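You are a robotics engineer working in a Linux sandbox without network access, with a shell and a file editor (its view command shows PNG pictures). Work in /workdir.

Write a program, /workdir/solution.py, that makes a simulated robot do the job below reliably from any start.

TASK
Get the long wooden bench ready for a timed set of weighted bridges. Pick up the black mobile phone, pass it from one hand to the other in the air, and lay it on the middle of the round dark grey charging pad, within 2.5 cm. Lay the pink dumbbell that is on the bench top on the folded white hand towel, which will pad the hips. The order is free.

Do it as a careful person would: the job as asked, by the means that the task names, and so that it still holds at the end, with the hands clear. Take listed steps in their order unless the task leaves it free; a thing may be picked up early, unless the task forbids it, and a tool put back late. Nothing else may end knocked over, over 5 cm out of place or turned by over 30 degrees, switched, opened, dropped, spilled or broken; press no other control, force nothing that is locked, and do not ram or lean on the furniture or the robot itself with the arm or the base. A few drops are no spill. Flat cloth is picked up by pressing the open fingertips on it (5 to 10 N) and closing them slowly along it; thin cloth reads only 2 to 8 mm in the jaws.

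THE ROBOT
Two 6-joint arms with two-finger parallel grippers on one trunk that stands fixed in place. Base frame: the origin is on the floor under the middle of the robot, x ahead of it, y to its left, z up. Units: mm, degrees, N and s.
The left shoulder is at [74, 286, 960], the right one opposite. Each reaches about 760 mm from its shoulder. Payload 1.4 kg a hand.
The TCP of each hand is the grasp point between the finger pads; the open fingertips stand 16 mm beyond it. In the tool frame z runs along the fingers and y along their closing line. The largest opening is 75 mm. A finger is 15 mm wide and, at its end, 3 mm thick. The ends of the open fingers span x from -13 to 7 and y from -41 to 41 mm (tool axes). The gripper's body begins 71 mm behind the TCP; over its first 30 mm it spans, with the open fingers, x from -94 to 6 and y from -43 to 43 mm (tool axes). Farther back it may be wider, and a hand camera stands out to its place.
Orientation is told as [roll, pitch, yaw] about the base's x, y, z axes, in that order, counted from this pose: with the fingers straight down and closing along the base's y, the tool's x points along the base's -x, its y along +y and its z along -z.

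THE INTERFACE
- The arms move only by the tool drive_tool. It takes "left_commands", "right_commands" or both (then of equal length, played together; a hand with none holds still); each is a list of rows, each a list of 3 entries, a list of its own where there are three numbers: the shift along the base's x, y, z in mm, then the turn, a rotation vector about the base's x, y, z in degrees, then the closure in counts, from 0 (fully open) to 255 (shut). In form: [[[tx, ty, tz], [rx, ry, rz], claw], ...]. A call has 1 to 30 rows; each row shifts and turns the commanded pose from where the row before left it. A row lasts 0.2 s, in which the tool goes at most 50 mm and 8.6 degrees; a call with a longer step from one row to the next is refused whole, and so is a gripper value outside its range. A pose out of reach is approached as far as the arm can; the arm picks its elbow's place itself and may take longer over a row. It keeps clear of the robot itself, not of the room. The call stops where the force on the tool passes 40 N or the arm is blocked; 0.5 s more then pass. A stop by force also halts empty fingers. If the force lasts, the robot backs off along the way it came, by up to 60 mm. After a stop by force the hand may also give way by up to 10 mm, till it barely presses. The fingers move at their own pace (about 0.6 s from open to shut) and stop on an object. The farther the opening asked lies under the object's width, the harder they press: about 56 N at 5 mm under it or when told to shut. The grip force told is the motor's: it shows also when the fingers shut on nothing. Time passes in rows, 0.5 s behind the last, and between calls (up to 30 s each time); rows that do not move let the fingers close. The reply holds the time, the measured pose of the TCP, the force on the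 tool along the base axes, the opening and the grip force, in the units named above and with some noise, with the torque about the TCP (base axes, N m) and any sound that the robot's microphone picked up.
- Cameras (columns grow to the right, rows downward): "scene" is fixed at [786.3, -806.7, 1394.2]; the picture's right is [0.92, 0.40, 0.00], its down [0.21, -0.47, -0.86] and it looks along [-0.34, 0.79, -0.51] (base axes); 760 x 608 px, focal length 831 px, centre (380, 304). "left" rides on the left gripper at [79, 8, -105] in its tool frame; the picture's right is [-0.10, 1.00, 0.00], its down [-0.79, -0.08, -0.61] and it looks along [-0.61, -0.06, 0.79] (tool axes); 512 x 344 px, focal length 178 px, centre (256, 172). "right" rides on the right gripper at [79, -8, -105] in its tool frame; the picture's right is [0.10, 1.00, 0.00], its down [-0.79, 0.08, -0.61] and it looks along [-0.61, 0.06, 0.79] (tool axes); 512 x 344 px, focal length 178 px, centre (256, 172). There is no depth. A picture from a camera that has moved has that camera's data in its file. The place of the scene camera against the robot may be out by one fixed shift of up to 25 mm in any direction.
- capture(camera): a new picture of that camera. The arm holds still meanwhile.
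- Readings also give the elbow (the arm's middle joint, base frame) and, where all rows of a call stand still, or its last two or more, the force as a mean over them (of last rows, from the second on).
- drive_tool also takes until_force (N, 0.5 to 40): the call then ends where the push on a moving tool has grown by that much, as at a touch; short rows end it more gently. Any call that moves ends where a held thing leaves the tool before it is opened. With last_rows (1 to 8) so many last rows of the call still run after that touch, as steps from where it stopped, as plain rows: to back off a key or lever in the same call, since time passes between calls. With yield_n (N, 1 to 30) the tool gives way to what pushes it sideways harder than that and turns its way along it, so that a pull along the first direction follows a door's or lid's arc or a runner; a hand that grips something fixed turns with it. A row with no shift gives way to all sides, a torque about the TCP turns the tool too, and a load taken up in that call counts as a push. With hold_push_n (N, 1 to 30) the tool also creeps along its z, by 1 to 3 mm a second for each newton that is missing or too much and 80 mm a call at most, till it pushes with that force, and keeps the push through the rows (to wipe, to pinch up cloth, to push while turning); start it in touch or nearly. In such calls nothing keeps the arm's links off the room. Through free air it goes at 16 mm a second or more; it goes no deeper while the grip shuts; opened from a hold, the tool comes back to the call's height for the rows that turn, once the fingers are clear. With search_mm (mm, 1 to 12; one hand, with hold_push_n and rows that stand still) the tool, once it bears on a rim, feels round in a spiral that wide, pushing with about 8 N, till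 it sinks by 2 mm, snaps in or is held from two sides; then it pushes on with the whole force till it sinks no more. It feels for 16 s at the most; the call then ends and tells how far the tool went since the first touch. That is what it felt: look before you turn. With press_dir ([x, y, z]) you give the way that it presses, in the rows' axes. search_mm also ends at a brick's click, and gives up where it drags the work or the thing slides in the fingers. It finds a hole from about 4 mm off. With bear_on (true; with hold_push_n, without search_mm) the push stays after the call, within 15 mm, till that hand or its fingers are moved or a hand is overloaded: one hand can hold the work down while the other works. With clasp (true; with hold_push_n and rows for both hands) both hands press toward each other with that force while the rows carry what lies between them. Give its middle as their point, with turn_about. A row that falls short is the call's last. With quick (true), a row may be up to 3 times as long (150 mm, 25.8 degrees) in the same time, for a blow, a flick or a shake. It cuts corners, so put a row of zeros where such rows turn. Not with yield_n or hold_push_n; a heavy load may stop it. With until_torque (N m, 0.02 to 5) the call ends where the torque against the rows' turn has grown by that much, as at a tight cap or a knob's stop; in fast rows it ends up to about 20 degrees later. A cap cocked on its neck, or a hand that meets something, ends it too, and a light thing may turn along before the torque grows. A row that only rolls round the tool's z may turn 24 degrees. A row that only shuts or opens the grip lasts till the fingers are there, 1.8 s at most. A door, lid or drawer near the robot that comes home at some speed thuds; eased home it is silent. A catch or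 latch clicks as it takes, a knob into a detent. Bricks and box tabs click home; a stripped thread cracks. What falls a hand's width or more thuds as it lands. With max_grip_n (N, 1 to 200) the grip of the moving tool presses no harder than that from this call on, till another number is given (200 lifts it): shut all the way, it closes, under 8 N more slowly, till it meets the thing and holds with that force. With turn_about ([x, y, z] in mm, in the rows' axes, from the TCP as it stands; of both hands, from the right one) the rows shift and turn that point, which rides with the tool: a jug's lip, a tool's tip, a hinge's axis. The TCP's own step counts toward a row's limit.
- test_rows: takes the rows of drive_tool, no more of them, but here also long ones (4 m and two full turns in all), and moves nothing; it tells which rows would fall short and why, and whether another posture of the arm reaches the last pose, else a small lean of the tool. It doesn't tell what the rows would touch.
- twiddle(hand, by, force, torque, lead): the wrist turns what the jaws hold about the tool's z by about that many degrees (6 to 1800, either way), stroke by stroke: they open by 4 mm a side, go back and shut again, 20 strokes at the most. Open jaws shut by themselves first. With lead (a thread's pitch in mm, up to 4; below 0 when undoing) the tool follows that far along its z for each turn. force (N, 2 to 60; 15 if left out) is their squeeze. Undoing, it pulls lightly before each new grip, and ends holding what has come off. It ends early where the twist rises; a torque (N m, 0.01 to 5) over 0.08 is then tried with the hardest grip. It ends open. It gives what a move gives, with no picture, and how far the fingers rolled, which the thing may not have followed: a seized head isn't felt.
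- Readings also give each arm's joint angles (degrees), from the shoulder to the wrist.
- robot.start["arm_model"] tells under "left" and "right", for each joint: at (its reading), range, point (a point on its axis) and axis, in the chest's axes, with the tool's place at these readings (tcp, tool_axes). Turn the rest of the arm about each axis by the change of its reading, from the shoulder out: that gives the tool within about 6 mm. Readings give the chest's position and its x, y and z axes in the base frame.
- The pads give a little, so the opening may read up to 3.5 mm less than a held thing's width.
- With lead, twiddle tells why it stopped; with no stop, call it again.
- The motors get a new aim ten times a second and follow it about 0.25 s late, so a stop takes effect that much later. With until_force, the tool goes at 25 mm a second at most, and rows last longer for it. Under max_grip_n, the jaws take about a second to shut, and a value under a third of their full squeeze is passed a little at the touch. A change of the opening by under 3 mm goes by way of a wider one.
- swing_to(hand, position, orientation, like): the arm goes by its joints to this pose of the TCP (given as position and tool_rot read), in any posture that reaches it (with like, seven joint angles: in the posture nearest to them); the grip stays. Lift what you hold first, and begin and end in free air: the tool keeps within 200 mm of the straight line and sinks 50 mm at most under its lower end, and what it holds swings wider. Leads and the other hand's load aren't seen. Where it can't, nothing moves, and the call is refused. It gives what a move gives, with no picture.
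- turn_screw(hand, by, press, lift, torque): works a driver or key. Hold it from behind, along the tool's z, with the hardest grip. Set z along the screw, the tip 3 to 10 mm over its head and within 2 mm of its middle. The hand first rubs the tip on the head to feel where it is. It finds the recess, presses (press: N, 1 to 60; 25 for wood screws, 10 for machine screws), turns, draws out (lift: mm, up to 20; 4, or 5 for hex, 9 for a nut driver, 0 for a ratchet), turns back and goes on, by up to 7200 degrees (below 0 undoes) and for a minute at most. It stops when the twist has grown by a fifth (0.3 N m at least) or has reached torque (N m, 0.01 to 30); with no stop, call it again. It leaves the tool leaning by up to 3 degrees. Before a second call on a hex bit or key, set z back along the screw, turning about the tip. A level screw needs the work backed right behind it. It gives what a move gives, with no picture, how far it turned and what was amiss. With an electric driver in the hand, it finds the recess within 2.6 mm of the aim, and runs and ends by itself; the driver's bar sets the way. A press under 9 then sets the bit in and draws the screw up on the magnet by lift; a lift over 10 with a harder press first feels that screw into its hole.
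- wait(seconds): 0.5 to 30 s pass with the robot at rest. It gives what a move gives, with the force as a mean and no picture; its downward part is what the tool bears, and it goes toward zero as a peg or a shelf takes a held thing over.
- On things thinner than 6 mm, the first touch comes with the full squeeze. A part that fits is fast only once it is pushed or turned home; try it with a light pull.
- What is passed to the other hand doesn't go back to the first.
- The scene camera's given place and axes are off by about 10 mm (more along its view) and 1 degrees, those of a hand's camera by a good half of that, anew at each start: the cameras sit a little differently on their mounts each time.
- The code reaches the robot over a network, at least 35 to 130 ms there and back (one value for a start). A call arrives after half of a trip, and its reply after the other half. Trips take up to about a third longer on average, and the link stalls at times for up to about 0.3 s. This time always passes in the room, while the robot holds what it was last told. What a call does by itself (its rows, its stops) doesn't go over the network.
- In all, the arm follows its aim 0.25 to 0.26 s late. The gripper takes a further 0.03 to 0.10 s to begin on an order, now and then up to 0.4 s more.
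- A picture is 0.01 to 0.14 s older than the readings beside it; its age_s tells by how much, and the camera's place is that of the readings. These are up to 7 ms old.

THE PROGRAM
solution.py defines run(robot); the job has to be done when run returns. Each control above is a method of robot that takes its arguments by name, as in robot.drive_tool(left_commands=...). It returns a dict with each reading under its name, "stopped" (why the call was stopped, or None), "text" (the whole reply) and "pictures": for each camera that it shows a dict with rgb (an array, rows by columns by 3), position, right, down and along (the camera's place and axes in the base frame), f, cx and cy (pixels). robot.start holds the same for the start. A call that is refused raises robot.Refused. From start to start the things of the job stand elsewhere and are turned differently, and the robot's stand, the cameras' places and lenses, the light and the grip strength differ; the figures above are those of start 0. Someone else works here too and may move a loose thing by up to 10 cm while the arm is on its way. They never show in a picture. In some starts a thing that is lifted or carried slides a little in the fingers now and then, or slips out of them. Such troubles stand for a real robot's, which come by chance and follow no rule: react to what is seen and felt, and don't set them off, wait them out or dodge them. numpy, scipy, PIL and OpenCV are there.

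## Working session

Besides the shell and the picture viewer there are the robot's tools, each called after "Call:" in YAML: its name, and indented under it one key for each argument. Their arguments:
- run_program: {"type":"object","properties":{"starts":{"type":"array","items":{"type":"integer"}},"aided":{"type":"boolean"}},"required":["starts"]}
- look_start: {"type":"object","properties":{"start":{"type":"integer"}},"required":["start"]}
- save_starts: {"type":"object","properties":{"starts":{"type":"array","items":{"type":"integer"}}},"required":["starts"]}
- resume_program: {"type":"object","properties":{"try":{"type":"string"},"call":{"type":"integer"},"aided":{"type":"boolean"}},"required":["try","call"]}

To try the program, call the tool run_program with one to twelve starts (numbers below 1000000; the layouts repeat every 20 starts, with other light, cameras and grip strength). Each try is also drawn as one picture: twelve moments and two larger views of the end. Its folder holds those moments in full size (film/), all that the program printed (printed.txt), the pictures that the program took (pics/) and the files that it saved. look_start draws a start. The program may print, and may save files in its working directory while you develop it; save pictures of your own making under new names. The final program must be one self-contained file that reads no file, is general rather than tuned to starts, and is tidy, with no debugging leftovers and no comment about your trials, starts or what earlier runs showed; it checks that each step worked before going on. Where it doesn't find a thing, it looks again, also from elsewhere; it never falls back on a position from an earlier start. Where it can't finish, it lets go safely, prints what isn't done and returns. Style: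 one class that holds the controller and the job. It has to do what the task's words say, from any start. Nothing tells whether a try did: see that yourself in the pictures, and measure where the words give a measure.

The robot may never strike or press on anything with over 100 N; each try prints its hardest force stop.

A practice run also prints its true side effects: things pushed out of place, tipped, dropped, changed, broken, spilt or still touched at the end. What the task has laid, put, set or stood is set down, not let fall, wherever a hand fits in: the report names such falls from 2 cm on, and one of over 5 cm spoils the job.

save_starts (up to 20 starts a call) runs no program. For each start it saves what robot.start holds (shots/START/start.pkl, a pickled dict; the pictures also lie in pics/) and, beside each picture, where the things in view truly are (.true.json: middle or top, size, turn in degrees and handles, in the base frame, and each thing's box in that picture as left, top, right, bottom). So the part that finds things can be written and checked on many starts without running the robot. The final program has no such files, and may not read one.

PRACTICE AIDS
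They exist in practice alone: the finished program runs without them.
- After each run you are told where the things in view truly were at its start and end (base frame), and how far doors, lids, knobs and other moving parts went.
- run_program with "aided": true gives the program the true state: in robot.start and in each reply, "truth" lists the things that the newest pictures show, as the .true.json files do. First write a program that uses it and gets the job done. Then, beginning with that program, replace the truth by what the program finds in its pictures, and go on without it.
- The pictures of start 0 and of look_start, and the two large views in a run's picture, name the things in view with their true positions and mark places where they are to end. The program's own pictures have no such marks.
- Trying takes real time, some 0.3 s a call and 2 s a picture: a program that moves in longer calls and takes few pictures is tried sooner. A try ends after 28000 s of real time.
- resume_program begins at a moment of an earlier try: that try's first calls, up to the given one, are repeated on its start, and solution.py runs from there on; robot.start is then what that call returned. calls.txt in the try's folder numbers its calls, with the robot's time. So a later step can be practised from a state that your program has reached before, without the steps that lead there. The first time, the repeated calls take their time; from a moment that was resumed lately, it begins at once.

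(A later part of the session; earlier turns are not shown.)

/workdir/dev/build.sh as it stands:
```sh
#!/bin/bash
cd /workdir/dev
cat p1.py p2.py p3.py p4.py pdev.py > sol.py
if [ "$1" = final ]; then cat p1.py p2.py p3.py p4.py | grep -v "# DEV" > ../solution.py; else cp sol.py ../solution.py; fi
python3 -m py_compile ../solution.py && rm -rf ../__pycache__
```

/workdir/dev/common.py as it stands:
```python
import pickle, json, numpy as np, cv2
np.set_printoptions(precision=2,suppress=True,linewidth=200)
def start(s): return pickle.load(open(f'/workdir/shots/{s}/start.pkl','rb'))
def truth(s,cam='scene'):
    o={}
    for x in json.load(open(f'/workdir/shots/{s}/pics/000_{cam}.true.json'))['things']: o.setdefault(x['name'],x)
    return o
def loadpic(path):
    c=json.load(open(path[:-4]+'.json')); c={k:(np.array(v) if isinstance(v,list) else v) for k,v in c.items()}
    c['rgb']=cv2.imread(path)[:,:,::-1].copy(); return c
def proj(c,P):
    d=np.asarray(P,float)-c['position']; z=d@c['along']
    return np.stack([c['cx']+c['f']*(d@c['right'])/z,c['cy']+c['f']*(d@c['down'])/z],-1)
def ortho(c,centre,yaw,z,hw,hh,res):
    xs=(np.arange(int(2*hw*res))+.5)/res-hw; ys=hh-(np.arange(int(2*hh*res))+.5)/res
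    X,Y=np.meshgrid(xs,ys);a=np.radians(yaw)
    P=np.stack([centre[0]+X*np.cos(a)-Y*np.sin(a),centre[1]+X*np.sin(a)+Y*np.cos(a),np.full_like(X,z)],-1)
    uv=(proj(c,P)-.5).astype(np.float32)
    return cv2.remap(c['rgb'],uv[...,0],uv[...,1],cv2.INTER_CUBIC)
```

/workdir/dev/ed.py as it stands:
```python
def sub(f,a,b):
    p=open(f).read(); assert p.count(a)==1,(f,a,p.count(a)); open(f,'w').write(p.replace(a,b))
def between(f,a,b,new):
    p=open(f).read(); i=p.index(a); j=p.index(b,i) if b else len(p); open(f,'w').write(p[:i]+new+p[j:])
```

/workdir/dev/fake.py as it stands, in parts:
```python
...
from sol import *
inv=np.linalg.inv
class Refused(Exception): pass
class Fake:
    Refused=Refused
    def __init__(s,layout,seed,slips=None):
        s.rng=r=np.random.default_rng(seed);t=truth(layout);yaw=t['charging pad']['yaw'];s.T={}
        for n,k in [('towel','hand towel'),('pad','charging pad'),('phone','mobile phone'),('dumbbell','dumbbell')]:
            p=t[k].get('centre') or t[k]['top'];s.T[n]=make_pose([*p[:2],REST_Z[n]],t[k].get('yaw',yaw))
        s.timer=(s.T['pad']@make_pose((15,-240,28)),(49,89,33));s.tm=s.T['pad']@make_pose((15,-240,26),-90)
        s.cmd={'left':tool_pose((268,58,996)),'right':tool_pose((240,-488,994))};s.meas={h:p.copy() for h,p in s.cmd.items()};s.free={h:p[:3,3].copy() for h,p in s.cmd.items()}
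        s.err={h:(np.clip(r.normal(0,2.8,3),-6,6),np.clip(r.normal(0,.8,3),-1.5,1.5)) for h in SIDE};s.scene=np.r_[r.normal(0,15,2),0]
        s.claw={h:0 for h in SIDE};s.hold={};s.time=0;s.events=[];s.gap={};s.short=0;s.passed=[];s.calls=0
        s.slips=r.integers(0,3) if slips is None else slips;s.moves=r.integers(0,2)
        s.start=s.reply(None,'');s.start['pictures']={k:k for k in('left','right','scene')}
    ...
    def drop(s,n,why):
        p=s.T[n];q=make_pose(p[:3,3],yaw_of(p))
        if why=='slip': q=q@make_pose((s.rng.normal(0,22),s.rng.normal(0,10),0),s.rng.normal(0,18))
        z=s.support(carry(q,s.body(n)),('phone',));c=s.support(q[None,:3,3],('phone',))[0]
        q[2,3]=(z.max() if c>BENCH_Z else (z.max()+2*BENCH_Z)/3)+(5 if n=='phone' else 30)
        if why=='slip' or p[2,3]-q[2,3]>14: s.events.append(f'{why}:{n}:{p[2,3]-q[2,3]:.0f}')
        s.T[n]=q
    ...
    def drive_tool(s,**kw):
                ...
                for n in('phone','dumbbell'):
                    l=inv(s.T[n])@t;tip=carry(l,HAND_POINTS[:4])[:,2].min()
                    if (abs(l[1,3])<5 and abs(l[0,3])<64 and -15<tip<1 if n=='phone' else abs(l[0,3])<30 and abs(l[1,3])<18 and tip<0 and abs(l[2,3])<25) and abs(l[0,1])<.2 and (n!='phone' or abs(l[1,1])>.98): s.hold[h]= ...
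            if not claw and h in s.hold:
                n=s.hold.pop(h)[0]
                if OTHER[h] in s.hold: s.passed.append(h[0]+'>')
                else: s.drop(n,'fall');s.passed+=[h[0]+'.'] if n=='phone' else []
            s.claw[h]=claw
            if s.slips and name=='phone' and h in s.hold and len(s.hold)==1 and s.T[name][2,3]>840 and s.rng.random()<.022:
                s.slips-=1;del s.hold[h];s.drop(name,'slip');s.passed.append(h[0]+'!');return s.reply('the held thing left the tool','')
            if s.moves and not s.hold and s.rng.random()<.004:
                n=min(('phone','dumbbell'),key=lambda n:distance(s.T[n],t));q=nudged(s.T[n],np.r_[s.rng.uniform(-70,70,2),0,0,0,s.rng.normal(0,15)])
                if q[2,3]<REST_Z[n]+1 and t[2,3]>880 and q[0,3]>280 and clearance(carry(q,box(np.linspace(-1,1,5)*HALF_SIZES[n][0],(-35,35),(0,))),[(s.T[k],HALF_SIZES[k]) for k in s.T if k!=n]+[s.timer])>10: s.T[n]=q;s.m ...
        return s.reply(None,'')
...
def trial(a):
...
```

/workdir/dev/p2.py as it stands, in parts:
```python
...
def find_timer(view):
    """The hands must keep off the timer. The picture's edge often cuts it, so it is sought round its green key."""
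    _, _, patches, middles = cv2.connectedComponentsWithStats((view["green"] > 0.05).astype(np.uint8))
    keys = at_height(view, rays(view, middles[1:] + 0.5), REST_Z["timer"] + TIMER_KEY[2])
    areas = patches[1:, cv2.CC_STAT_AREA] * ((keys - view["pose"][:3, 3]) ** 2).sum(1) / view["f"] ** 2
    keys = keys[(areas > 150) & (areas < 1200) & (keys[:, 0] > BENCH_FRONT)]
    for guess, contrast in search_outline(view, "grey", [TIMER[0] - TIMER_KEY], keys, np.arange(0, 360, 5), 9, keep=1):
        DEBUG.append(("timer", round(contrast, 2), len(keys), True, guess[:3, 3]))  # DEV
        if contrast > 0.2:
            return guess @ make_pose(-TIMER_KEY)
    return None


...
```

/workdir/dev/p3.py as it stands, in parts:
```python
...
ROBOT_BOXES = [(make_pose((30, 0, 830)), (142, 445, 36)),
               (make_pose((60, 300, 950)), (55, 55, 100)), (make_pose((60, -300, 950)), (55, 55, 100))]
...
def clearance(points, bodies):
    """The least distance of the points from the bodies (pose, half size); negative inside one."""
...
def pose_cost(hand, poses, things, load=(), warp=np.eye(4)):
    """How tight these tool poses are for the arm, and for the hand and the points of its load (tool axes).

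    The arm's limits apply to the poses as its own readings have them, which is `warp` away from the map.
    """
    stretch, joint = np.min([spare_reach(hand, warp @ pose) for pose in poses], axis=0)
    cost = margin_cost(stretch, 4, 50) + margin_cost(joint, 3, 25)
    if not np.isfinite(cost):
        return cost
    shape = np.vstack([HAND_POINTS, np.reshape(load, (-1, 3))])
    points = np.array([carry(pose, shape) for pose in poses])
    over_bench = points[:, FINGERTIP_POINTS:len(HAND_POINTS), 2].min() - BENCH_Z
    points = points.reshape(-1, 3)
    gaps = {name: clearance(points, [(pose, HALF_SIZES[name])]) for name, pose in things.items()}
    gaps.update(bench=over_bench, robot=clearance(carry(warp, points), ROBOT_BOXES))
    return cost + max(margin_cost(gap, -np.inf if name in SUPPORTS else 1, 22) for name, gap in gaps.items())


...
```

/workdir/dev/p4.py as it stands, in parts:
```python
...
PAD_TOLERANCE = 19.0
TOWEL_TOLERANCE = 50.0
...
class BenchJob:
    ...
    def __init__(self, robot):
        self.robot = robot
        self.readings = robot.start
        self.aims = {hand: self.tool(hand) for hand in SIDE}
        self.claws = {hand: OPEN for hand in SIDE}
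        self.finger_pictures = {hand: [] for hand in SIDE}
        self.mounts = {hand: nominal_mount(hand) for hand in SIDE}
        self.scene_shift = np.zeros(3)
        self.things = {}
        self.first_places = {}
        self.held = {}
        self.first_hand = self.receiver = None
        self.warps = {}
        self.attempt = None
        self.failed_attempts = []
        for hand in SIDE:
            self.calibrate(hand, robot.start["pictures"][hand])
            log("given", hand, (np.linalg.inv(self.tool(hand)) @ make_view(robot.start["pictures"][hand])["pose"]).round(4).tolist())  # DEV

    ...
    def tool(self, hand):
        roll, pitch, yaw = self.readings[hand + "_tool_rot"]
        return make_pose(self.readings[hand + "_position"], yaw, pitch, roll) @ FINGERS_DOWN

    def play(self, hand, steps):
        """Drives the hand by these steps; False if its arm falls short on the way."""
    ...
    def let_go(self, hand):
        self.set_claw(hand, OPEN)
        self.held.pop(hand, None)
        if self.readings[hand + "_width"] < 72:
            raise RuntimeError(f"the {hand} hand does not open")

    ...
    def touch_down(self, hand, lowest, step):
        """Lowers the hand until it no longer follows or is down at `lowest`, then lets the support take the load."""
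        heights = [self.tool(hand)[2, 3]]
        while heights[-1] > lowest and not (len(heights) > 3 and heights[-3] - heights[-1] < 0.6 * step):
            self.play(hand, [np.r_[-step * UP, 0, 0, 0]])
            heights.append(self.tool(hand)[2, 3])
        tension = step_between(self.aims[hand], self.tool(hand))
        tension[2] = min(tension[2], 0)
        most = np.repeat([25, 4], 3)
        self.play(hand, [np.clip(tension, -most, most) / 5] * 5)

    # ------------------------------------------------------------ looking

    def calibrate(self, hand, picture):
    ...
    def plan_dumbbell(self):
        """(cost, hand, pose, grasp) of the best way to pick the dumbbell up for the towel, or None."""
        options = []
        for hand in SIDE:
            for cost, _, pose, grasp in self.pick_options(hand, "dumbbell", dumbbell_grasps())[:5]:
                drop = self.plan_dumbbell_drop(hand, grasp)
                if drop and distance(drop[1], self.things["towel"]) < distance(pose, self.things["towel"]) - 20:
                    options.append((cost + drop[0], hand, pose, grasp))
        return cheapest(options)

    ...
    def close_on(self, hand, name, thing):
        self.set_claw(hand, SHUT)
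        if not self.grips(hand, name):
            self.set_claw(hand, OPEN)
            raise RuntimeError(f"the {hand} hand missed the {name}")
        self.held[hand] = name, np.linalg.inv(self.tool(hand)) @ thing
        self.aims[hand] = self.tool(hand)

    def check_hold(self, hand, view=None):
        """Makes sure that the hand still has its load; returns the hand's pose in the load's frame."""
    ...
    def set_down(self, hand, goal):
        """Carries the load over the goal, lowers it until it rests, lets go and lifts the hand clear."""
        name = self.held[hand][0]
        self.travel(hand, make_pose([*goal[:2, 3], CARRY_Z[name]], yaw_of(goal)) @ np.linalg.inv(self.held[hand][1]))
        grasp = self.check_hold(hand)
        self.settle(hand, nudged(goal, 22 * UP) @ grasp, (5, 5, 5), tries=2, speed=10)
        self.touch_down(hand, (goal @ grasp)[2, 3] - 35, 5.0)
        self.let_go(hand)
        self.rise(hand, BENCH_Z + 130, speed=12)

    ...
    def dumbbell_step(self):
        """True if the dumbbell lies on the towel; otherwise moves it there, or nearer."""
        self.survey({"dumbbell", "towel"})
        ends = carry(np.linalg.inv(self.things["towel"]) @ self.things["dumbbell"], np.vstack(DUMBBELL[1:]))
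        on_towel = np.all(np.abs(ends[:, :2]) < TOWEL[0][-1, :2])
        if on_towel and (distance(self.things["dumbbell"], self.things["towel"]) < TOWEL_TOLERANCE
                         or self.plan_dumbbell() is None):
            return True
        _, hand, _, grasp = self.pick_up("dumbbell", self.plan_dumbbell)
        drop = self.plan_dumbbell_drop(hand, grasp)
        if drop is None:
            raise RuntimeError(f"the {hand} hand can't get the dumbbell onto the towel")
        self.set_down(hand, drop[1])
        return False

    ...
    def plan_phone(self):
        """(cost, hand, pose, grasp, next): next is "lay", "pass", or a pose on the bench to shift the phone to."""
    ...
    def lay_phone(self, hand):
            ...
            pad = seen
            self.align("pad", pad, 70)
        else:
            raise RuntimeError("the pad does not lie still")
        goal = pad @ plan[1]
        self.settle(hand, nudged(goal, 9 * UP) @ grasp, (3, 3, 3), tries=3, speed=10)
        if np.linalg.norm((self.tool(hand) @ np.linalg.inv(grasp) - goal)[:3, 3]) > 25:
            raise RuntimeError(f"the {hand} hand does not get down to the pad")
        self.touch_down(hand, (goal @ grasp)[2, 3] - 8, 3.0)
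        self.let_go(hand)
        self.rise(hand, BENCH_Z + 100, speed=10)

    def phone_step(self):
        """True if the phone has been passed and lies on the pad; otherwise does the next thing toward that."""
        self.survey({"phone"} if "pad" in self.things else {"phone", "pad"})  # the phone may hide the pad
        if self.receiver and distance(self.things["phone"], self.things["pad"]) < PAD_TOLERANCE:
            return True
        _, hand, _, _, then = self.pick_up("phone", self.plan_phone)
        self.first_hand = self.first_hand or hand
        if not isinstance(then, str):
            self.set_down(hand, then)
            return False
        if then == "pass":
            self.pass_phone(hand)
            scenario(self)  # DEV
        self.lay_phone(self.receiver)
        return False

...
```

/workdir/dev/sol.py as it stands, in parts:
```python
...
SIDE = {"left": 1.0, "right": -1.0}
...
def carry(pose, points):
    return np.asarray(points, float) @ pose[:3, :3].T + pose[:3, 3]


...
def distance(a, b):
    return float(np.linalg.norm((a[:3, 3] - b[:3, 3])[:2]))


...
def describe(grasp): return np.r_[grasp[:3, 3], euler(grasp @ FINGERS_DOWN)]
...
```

View /workdir/runs/017_start167/film.png

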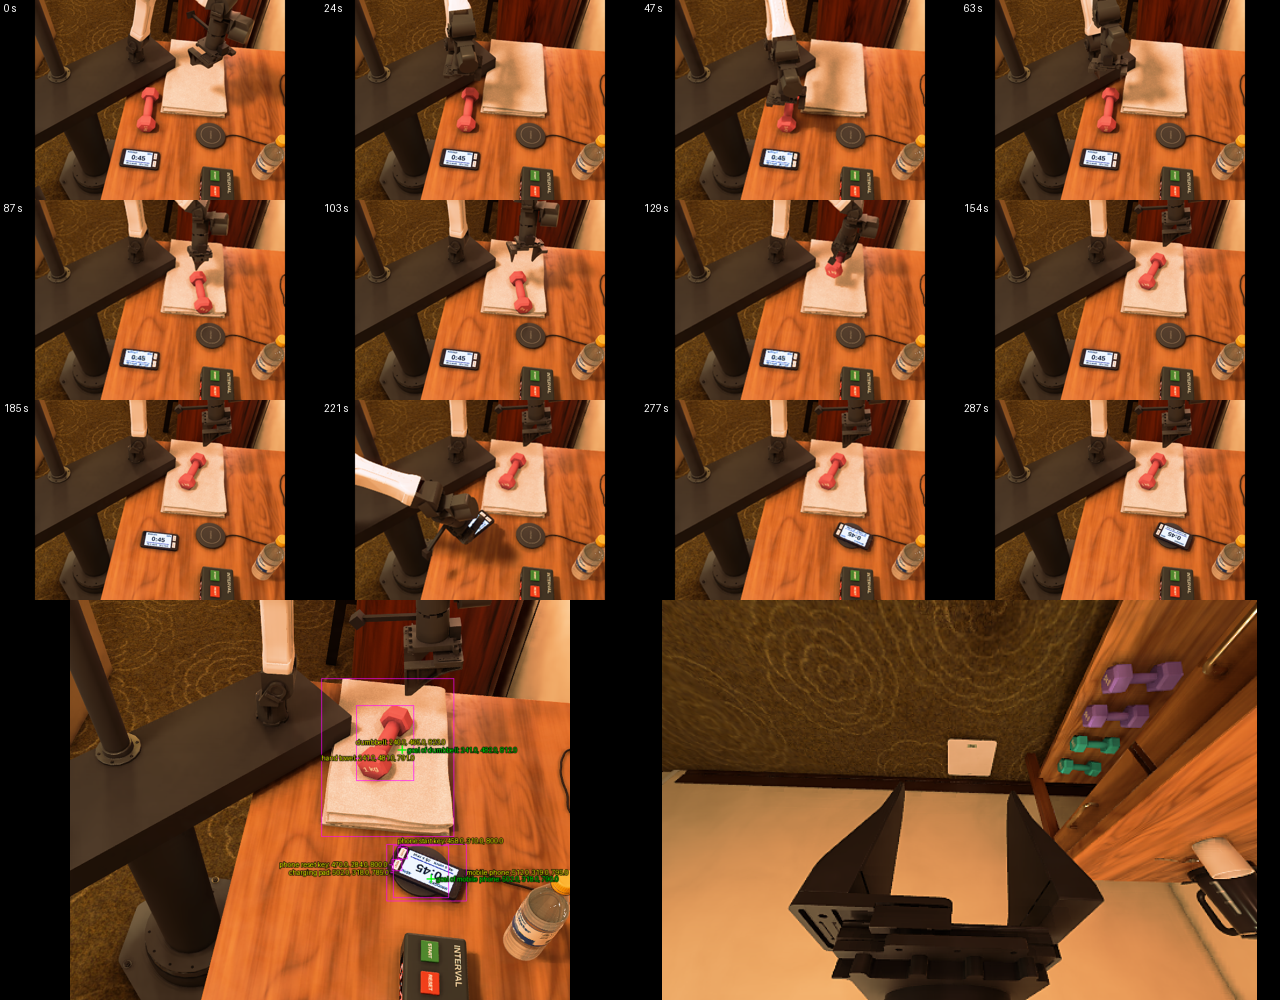

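```bash
cd /workdir/dev; python3 - <<'E'
from ed import sub
sub('p4.py','''        self.held = {}
        self.first_hand''','''        self.held = {}
        self.set_down_gently = set()
        self.first_hand''')
sub('p4.py','''        self.held[hand] = name, np.linalg.inv(self.tool(hand)) @ thing
        self.aims[hand] = self.tool(hand)
''','''        self.held[hand] = name, np.linalg.inv(self.tool(hand)) @ thing
        self.set_down_gently.discard(name)
        self.aims[hand] = self.tool(hand)
''')
sub('p4.py','''        """Lowers the hand until it no longer follows or is down at `lowest`, then lets the support take the load."""
''','''        """Lowers the load until the hand no longer follows or is down at `lowest`, eases off and lets go."""
''')
sub('p4.py','''        self.play(hand, [np.clip(tension, -most, most) / 5] * 5)
''','''        self.play(hand, [np.clip(tension, -most, most) / 5] * 5)
        self.set_down_gently.add(self.held[hand][0])
        self.let_go(hand)
''')
sub('p4.py','''        self.touch_down(hand, (goal @ grasp)[2, 3] - 35, 5.0)
        self.let_go(hand)
''','''        self.touch_down(hand, (goal @ grasp)[2, 3] - 35, 5.0)
''')
sub('p4.py','''        self.touch_down(hand, (goal @ grasp)[2, 3] - 8, 3.0)
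        self.let_go(hand)
''','''        self.touch_down(hand, (goal @ grasp)[2, 3] - 8, 3.0)
''')
sub('p4.py','''                if drop and distance(drop[1], self.things["towel"]) < distance(pose, self.things["towel"]) - 20:
''','''                if drop and distance(drop[1], towel) < max(distance(pose, towel) - 20, TOWEL_TOLERANCE - 15):
''')
sub('p4.py','''for the towel, or None."""
        options = []
''','''for the towel, or None."""
        towel, options = self.things["towel"], []
''')
sub('p4.py','''        if on_towel and (distance(self.things["dumbbell"], self.things["towel"]) < TOWEL_TOLERANCE
                         or self.plan_dumbbell() is None):
            return True
''','''        central = distance(self.things["dumbbell"], self.things["towel"]) < TOWEL_TOLERANCE
        if on_towel and ((central and "dumbbell" in self.set_down_gently) or self.plan_dumbbell() is None):
            return True
''')
sub('p4.py','''        if self.receiver and distance(self.things["phone"], self.things["pad"]) < PAD_TOLERANCE:
            return True
''','''        on_pad = distance(self.things["phone"], self.things["pad"]) < PAD_TOLERANCE
        if self.receiver and on_pad and ("phone" in self.set_down_gently or self.plan_phone() is None):
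            return True
''')
sub('p4.py','"""True if the dumbbell lies on the towel; otherwise moves it there, or nearer."""','"""True if the dumbbell has been laid on the towel; otherwise moves it there, or nearer."""')
sub('p4.py','"""True if the phone has been passed and lies on the pad; otherwise does the next thing toward that."""','"""True if the phone has been passed and laid on the pad; otherwise does the next thing toward that."""')
s=open('fake.py').read()
s=s.replace("if s.slips and name=='phone' and h in s.hold and len(s.hold)==1 and s.T[name][2,3]>840 and s.rng.random()<.022:","if s.slips and name=='phone' and h in s.hold and len(s.hold)==1 and s.T[name][2,3]>825 and s.rng.random()<(.022 if not LATE else .05*any('>' in p for p in s.passed)):")
s=s.replace("inv=np.linalg.inv\n","inv=np.linalg.inv\nimport os;LATE=int(os.environ.get('LATE',0))\n").replace("s.slips=r.integers(0,3) if slips is None else slips","s.slips=r.integers(0,3) if not LATE else 1")
open('fake.py','w').write(s)
E
./build.sh; export OMP_NUM_THREADS=1; LATE=1 timeout 570 python3 fake.py 200 260 2>&1 | cut -c1-250
```

```text
3_203 ok 5 15 r>l!l.l. t=206 short=1 {'press': -62} slip:phone:82 ["something is in the left hand's way."]1
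6_206 ok 3 6 r>l!l. t=134 short=0 {'robot': -7} slip:phone:97 
8_208 ok 5 10 r>l!l. t=134 short=0 {'robot': -9} slip:phone:87 
9_209 ok 3 10 r>l!l. t=142 short=0  slip:phone:90 ['no hand can get at the phone.']1
11_211 FAIL 55 10 r>l! t=514 short=0 {'press': -59} slip:phone:74 ['Not done: the phone is not passed and laid on the ', "something is in the left hand's way."]16
3_223 FAIL 89 8 r>l! t=842 short=17 {'press': -24} slip:phone:71 ['Not done: the phone is not passed and laid on the ', 'the left hand does not get into line with the phon']16
5_225 ok 6 4 r>l!l. t=170 short=0 {'robot': 0} slip:phone:92 
```

```bash
cd /workdir/dev; ls -t ../out/fake | head -40 | tr '\n' ' '; echo; grep -v '^  [0-9]' ../out/fake/11_211.txt | sed -n '/left the tool/,$p' | cut -c1-200 | head -24; echo; grep -v '^  [0-9]' ../out/fake/3_223.txt | sed -n '/left the tool/,$p' | cut -c1-200 | head -24; ps aux | grep fake.py | head -5
```

```text
12_232.txt 15_235.txt 14_234.txt 13_233.txt 11_231.txt 10_230.txt 9_229.txt 3_223.txt 8_228.txt 7_227.txt 6_226.txt 5_225.txt 4_224.txt 2_222.txt 1_221.txt 0_220.txt 19_219.txt 18_218.txt 17_217.txt 11_211.txt 16_216.txt 15_215.txt 14_214.txt 13_213.txt 12_212.txt 10_210.txt 9_209.txt 8_208.txt 7_207.txt 5_205.txt 6_206.txt 4_204.txt 3_203.txt 2_202.txt 0_200.txt 1_201.txt 19_159.txt 18_158.txt 17_157.txt 15_155.txt 
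Trouble: the held thing left the tool.
found #236 phone [ 598. -101.  795.  146.] dumbbell [ 568.  168.  830. -117.] pad [ 641. -123.  785.    0.] towel [574. 176. 791.   0.] timer [ 656. -365.  811.  -90.]
plan phone 14.4 left [-54.   0.  12.   0. -45.   0.]
seen #237 l phone [ 586.3 -100.9  798.     0.3    0.7  142.1] tool in it [  85.7   -4.6   98.1    0.5  -44.3 -176.8] 
found #238 phone [ 599. -100.  795.  146.]
plan phone 13.7 left [-54.    0.   12.2   0.  -42.    0. ]
seen #239 l phone [ 584.7 -101.4  797.7    0.6    1.2  142.5] tool in it [ 91.   -0.7  89.4   0.8 -40.8 179.1] 
seen #240 l phone [586.8 -98.8 797.7   0.2   0.9 142.4] tool in it [  66.3    3.    52.    -0.6  -42.3 -179.5] 
seen #241 l phone [587.2 -99.  797.9   0.1   0.3 142. ] tool in it [  54.9    0.3   28.4   -0.1  -42.6 -179.6] 
seen #242 l phone [587.6 -99.6 798.3   0.    0.9 142.2] tool in it [ 54.2  -0.4  25.4  -0.1 -41.4 179.9] 
seen #243 l phone [588.1 -98.3 797.8   0.2   0.7 142.8] tool in it [ 53.7   0.8  25.5   0.2 -42.2 179.2] 
Trouble: something is in the left hand's way.
found #244 phone [581. -84. 785. 146.] dumbbell [ 549.  165.  830. -117.] pad [ 623. -129.  785.    0.] towel [558. 176. 791.   0.] timer [ 644. -367.  811.  -90.]
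plan phone 20.3 left [-54.    0.   12.5   0.  -39.    0. ]
seen #245 l phone [ 584.1 -102.8  798.4    0.3    0.   142.9] tool in it [ 110.4  -11.4   87.2    0.4  -39.  -177.5] 
found #246 phone [580. -85. 785. 146.]
plan phone 25.1 left [-54.    0.   12.2   0.  -42.    0. ]
seen #247 l phone [ 585.5 -102.   797.6   -0.     0.4  142.3] tool in it [  98.2    5.5   78.3   -0.1  -41.6 -179.4] 
seen #248 l phone [586.2 -99.  797.8   0.2   0.3 142.9] tool in it [ 64.8   2.3  52.    0.3 -42.1 179.2] 
seen #249 l phone [587.5 -98.8 797.8   0.2   0.3 142.2] tool in it [  54.8    1.6   29.2    0.1  -42.  -179.4] 
seen #250 l phone [587.7 -98.7 798.    0.3   0.5 141.9] tool in it [  53.5    1.1   25.3    0.1  -41.8 -179.7] 
seen #251 l phone [587.6 -98.7 797.5   0.6   0.6 142.6] tool in it [ 53.9  -0.6  26.    0.5 -41.8 178.9] 
Trouble: something is in the left hand's way.
found #252 phone [ 590. -114.  795.  146.] dumbbell [ 560.  147.  830. -117.] pad [ 630. -143.  785.    0.] towel [562. 157. 791.   0.] timer [ 646. -383.  811.  -90.]

Trouble: the held thing left the tool.
found #522 phone [553. -61. 785.  93.] dumbbell [ 555.  285.  830. -102.] pad [632. -21. 785.   0.] towel [561. 285. 791.   0.] timer [ 647. -259.  811.  -90.]
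plan phone 9.7 left [-54.    0.   12.2   0.  -42.    0. ]
seen #523 l phone [550.2 -69.7 782.5  -2.4  -1.9  90.5] tool in it [ 110.1   -1.6   99.3   -3.4  -43.7 -175.6] 
found #524 phone [557. -61. 785.  93.]
plan phone 9.8 left [-54.    0.   12.2   0.  -42.    0. ]
seen #525 l phone [550.5 -69.6 783.4  -2.1  -2.5  89.7] tool in it [  97.8    1.1   87.7   -3.   -44.5 -177.1] 
seen #526 l phone [551.2 -71.1 784.   -2.4  -2.7  90.3] tool in it [ 67.7  -0.2  51.4  -0.3 -42.2 179.7] 
seen #527 l phone [551.1 -72.2 784.9  -1.4  -2.6  90.1] tool in it [ 54.9   0.6  28.3   1.3 -41.9 179.3] 
seen #528 l phone [550.6 -71.6 784.6  -2.4  -2.4  90.2] tool in it [  53.2   -1.1   19.7   -1.3  -41.8 -179.2] 
seen #529 l phone [550.7 -72.3 785.3  -2.5  -2.8  90.6] tool in it [ 54.   -1.4  17.8  -0.1 -42.5 179.7] 
seen #530 l phone [551.7 -72.2 784.7  -2.   -2.5  90.2] tool in it [  54.3    1.3   30.1    0.6  -41.6 -180. ] 
seen #531 l phone [550.1 -72.4 784.6  -2.7  -2.6  90.1] tool in it [  54.    -1.9   19.    -0.9  -42.1 -179.3] 
seen #532 l phone [551.2 -72.  785.   -2.5  -2.7  90.3] tool in it [ 53.7   1.2  19.7   0.2 -42.1 179.6] 
seen #533 l phone [551.3 -72.5 785.   -2.   -2.7  89.7] tool in it [  54.6    1.7   29.2    0.6  -41.9 -179.9] 
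seen #534 l phone [550.7 -71.7 785.1  -2.2  -2.4  90.2] tool in it [ 53.2  -1.4  18.7  -0.2 -41.8 179.7] 
seen #535 l phone [550.4 -72.6 784.9  -2.3  -2.4  90.5] tool in it [ 54.2  -1.7  21.7  -0.1 -42.  179.8] 
seen #536 l phone [550.7 -72.1 784.9  -2.   -3.   90.6] tool in it [ 54.4   0.4  28.8   0.4 -42.6 179.7] 
seen #537 l phone [550.3 -72.6 784.7  -1.9  -2.5  90.5] tool in it [  54.2    0.3   19.     0.1  -41.6 -180. ] 
seen #538 l phone [550.4 -72.2 784.5  -1.9  -2.6  90.4] tool in it [  53.9    0.5   21.1    0.1  -42.1 -179.9] 
Trouble: the left hand does not get into line with the phone.
found #539 phone [550. -67. 785.  93.] dumbbell [ 551.  273.  830. -102.] pad [629. -29. 785.   0.] towel [557. 272. 791.   0.] timer [ 643. -270.  811.  -90.]
plan phone 13.6 left [-54.   0.  12.   0. -45.   0.]
seen #540 l phone [550.9 -69.8 782.1  -2.2  -2.   90.3] tool in it [ 104.4    2.4   99.4   -3.3  -46.9 -175.3] 
agent     6487  0.0  0.0   4320  2652 ?        S    02:10   0:00 grep fake.py
```

```bash
cd /workdir/dev; export OMP_NUM_THREADS=1; cat > t1.py <<'E'
import fake,sys
from fake import *
old=Fake.note
def note(s,k,v):
    if k=='robot' and v<3:
        print(round(s.time,1),round(v),[(h,describe(s.meas[h]).round().tolist()) for h in SIDE if abs(s.meas[h][1,3])<450],list(s.hold),[ (h,s.err[h][0].round(1).tolist()) for h in ['right']],file=sys.stderr)
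    old(s,k,v)
Fake.note=note
for a in [(6,206),(8,208)]: print(trial(a))
E
LATE=1 python3 t1.py 2>&1 | cut -c1-220 | head -40
```

```text
54.0 -6 [('right', [238.0, -210.0, 789.0, -5.0, -21.0, 0.0])] [] [('right', [-3.3, -5.1, -0.1])]
54.8 -6 [('right', [238.0, -210.0, 789.0, -5.0, -21.0, 0.0])] [] [('right', [-3.3, -5.1, -0.1])]
55.0 -6 [('right', [238.0, -210.0, 789.0, -5.0, -21.0, 0.0])] ['right'] [('right', [-3.3, -5.1, -0.1])]
55.8 -6 [('right', [238.0, -210.0, 789.0, -5.0, -21.0, 0.0])] ['right'] [('right', [-3.3, -5.1, -0.1])]
56.0 -7 [('right', [239.0, -210.0, 789.0, -5.0, -22.0, 0.0])] ['right'] [('right', [-3.3, -5.1, -0.1])]
56.2 -7 [('right', [239.0, -210.0, 789.0, -4.0, -22.0, 0.0])] ['right'] [('right', [-3.3, -5.1, -0.1])]
56.4 -7 [('right', [240.0, -210.0, 789.0, -4.0, -22.0, 0.0])] ['right'] [('right', [-3.3, -5.1, -0.1])]
57.2 -7 [('right', [240.0, -210.0, 789.0, -4.0, -22.0, 0.0])] ['right'] [('right', [-3.3, -5.1, -0.1])]
57.4 -7 [('right', [240.0, -210.0, 789.0, -4.0, -22.0, 0.0])] ['right'] [('right', [-3.3, -5.1, -0.1])]
57.6 2 [('right', [240.0, -210.0, 798.0, -4.0, -22.0, 0.0])] ['right'] [('right', [-3.3, -5.1, -0.1])]
52.8 2 [('right', [234.0, -96.0, 808.0, 2.0, -24.0, -0.0])] [] [('right', [2.1, -4.7, 0.6])]
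53.6 -8 [('right', [234.0, -96.0, 797.0, 2.0, -24.0, -0.0])] [] [('right', [2.1, -4.7, 0.6])]
54.4 -8 [('right', [234.0, -96.0, 797.0, 2.0, -24.0, -0.0])] [] [('right', [2.1, -4.7, 0.6])]
54.6 -8 [('right', [234.0, -96.0, 797.0, 2.0, -24.0, -0.0])] ['right'] [('right', [2.1, -4.7, 0.6])]
55.4 -8 [('right', [234.0, -96.0, 797.0, 3.0, -24.0, -0.0])] ['right'] [('right', [2.1, -4.7, 0.6])]
55.6 -9 [('right', [234.0, -96.0, 798.0, 3.0, -25.0, -0.0])] ['right'] [('right', [2.1, -4.7, 0.6])]
55.8 -9 [('right', [235.0, -96.0, 798.0, 3.0, -25.0, -0.0])] ['right'] [('right', [2.1, -4.7, 0.6])]
56.0 -9 [('right', [235.0, -96.0, 798.0, 3.0, -25.0, -0.0])] ['right'] [('right', [2.1, -4.7, 0.6])]
56.8 -9 [('right', [235.0, -96.0, 798.0, 3.0, -25.0, -0.0])] ['right'] [('right', [2.1, -4.7, 0.6])]
57.0 -8 [('right', [235.0, -96.0, 799.0, 3.0, -25.0, -0.0])] ['right'] [('right', [2.1, -4.7, 0.6])]
57.2 1 [('right', [235.0, -96.0, 808.0, 3.0, -25.0, -0.0])] ['right'] [('right', [2.1, -4.7, 0.6])]
(True, True, "6_206 ok 3 6 r>l!l. t=134 short=0 {'robot': -7} slip:phone:97 ")
(True, True, "8_208 ok 5 10 r>l!l. t=134 short=0 {'robot': -9} slip:phone:87 ")
```

```bash
cd /workdir/dev; export OMP_NUM_THREADS=1; python3 - <<'E'
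from ed import sub
sub('p3.py','''    gaps.update(bench=over_bench, robot=clearance(carry(warp, points), ROBOT_BOXES))
''','''    gaps.update(bench=over_bench, robot=clearance(np.vstack([points, carry(warp, points)]), ROBOT_BOXES))
''')
E
./build.sh; timeout 570 python3 fake.py 6_206 8_208 5_225 8_128 8_148 7_127 19_139 13_133 13_153 6_126 6_146 19_159 15_135 5_145 8_300 8_301 8_302 6_303 6_304 13_305 13_306 19_307 19_308 7_309 7_310 17_311 17_312 2>&1 | cut -c1-250
```

```text
5_225 ok 6 4 r!r>l. t=157 short=0 {'robot': 0} slip:phone:76 
6_303 FAIL 62 7 r>l! t=803 short=0 {'press': -24} slip:phone:86 ['Not done: the phone is not passed and laid on the ', 'the left hand does not get into line with the phon']16
26 of 27
```

```bash
cd /workdir/dev; python3 - <<'E'
from ed import sub
sub('p2.py',"The picture's edge often cuts it, so it is sought round its green key.","The picture's edge may cut it, so it is sought round its green key.")
E
./build.sh final; cd ..; grep -n -i 'DEV\|DEBUG\|log(\|truth\|open(\|start [0-9]\|trial\b' solution.py; awk 'length>120' solution.py; wc -l solution.py; cp solution.py dev/final_a.py
```

```text
139:    red, green, blue = np.log(rgb + 12).transpose(2, 0, 1)
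259:        def gap(trial):
260:            return ((project(view, carry(trial, points)) - edges) * normals).sum(1)
262:        pose = solve_pose(pose, lambda trial: gap(trial) * weight, prior, spread)
1236 solution.py
```

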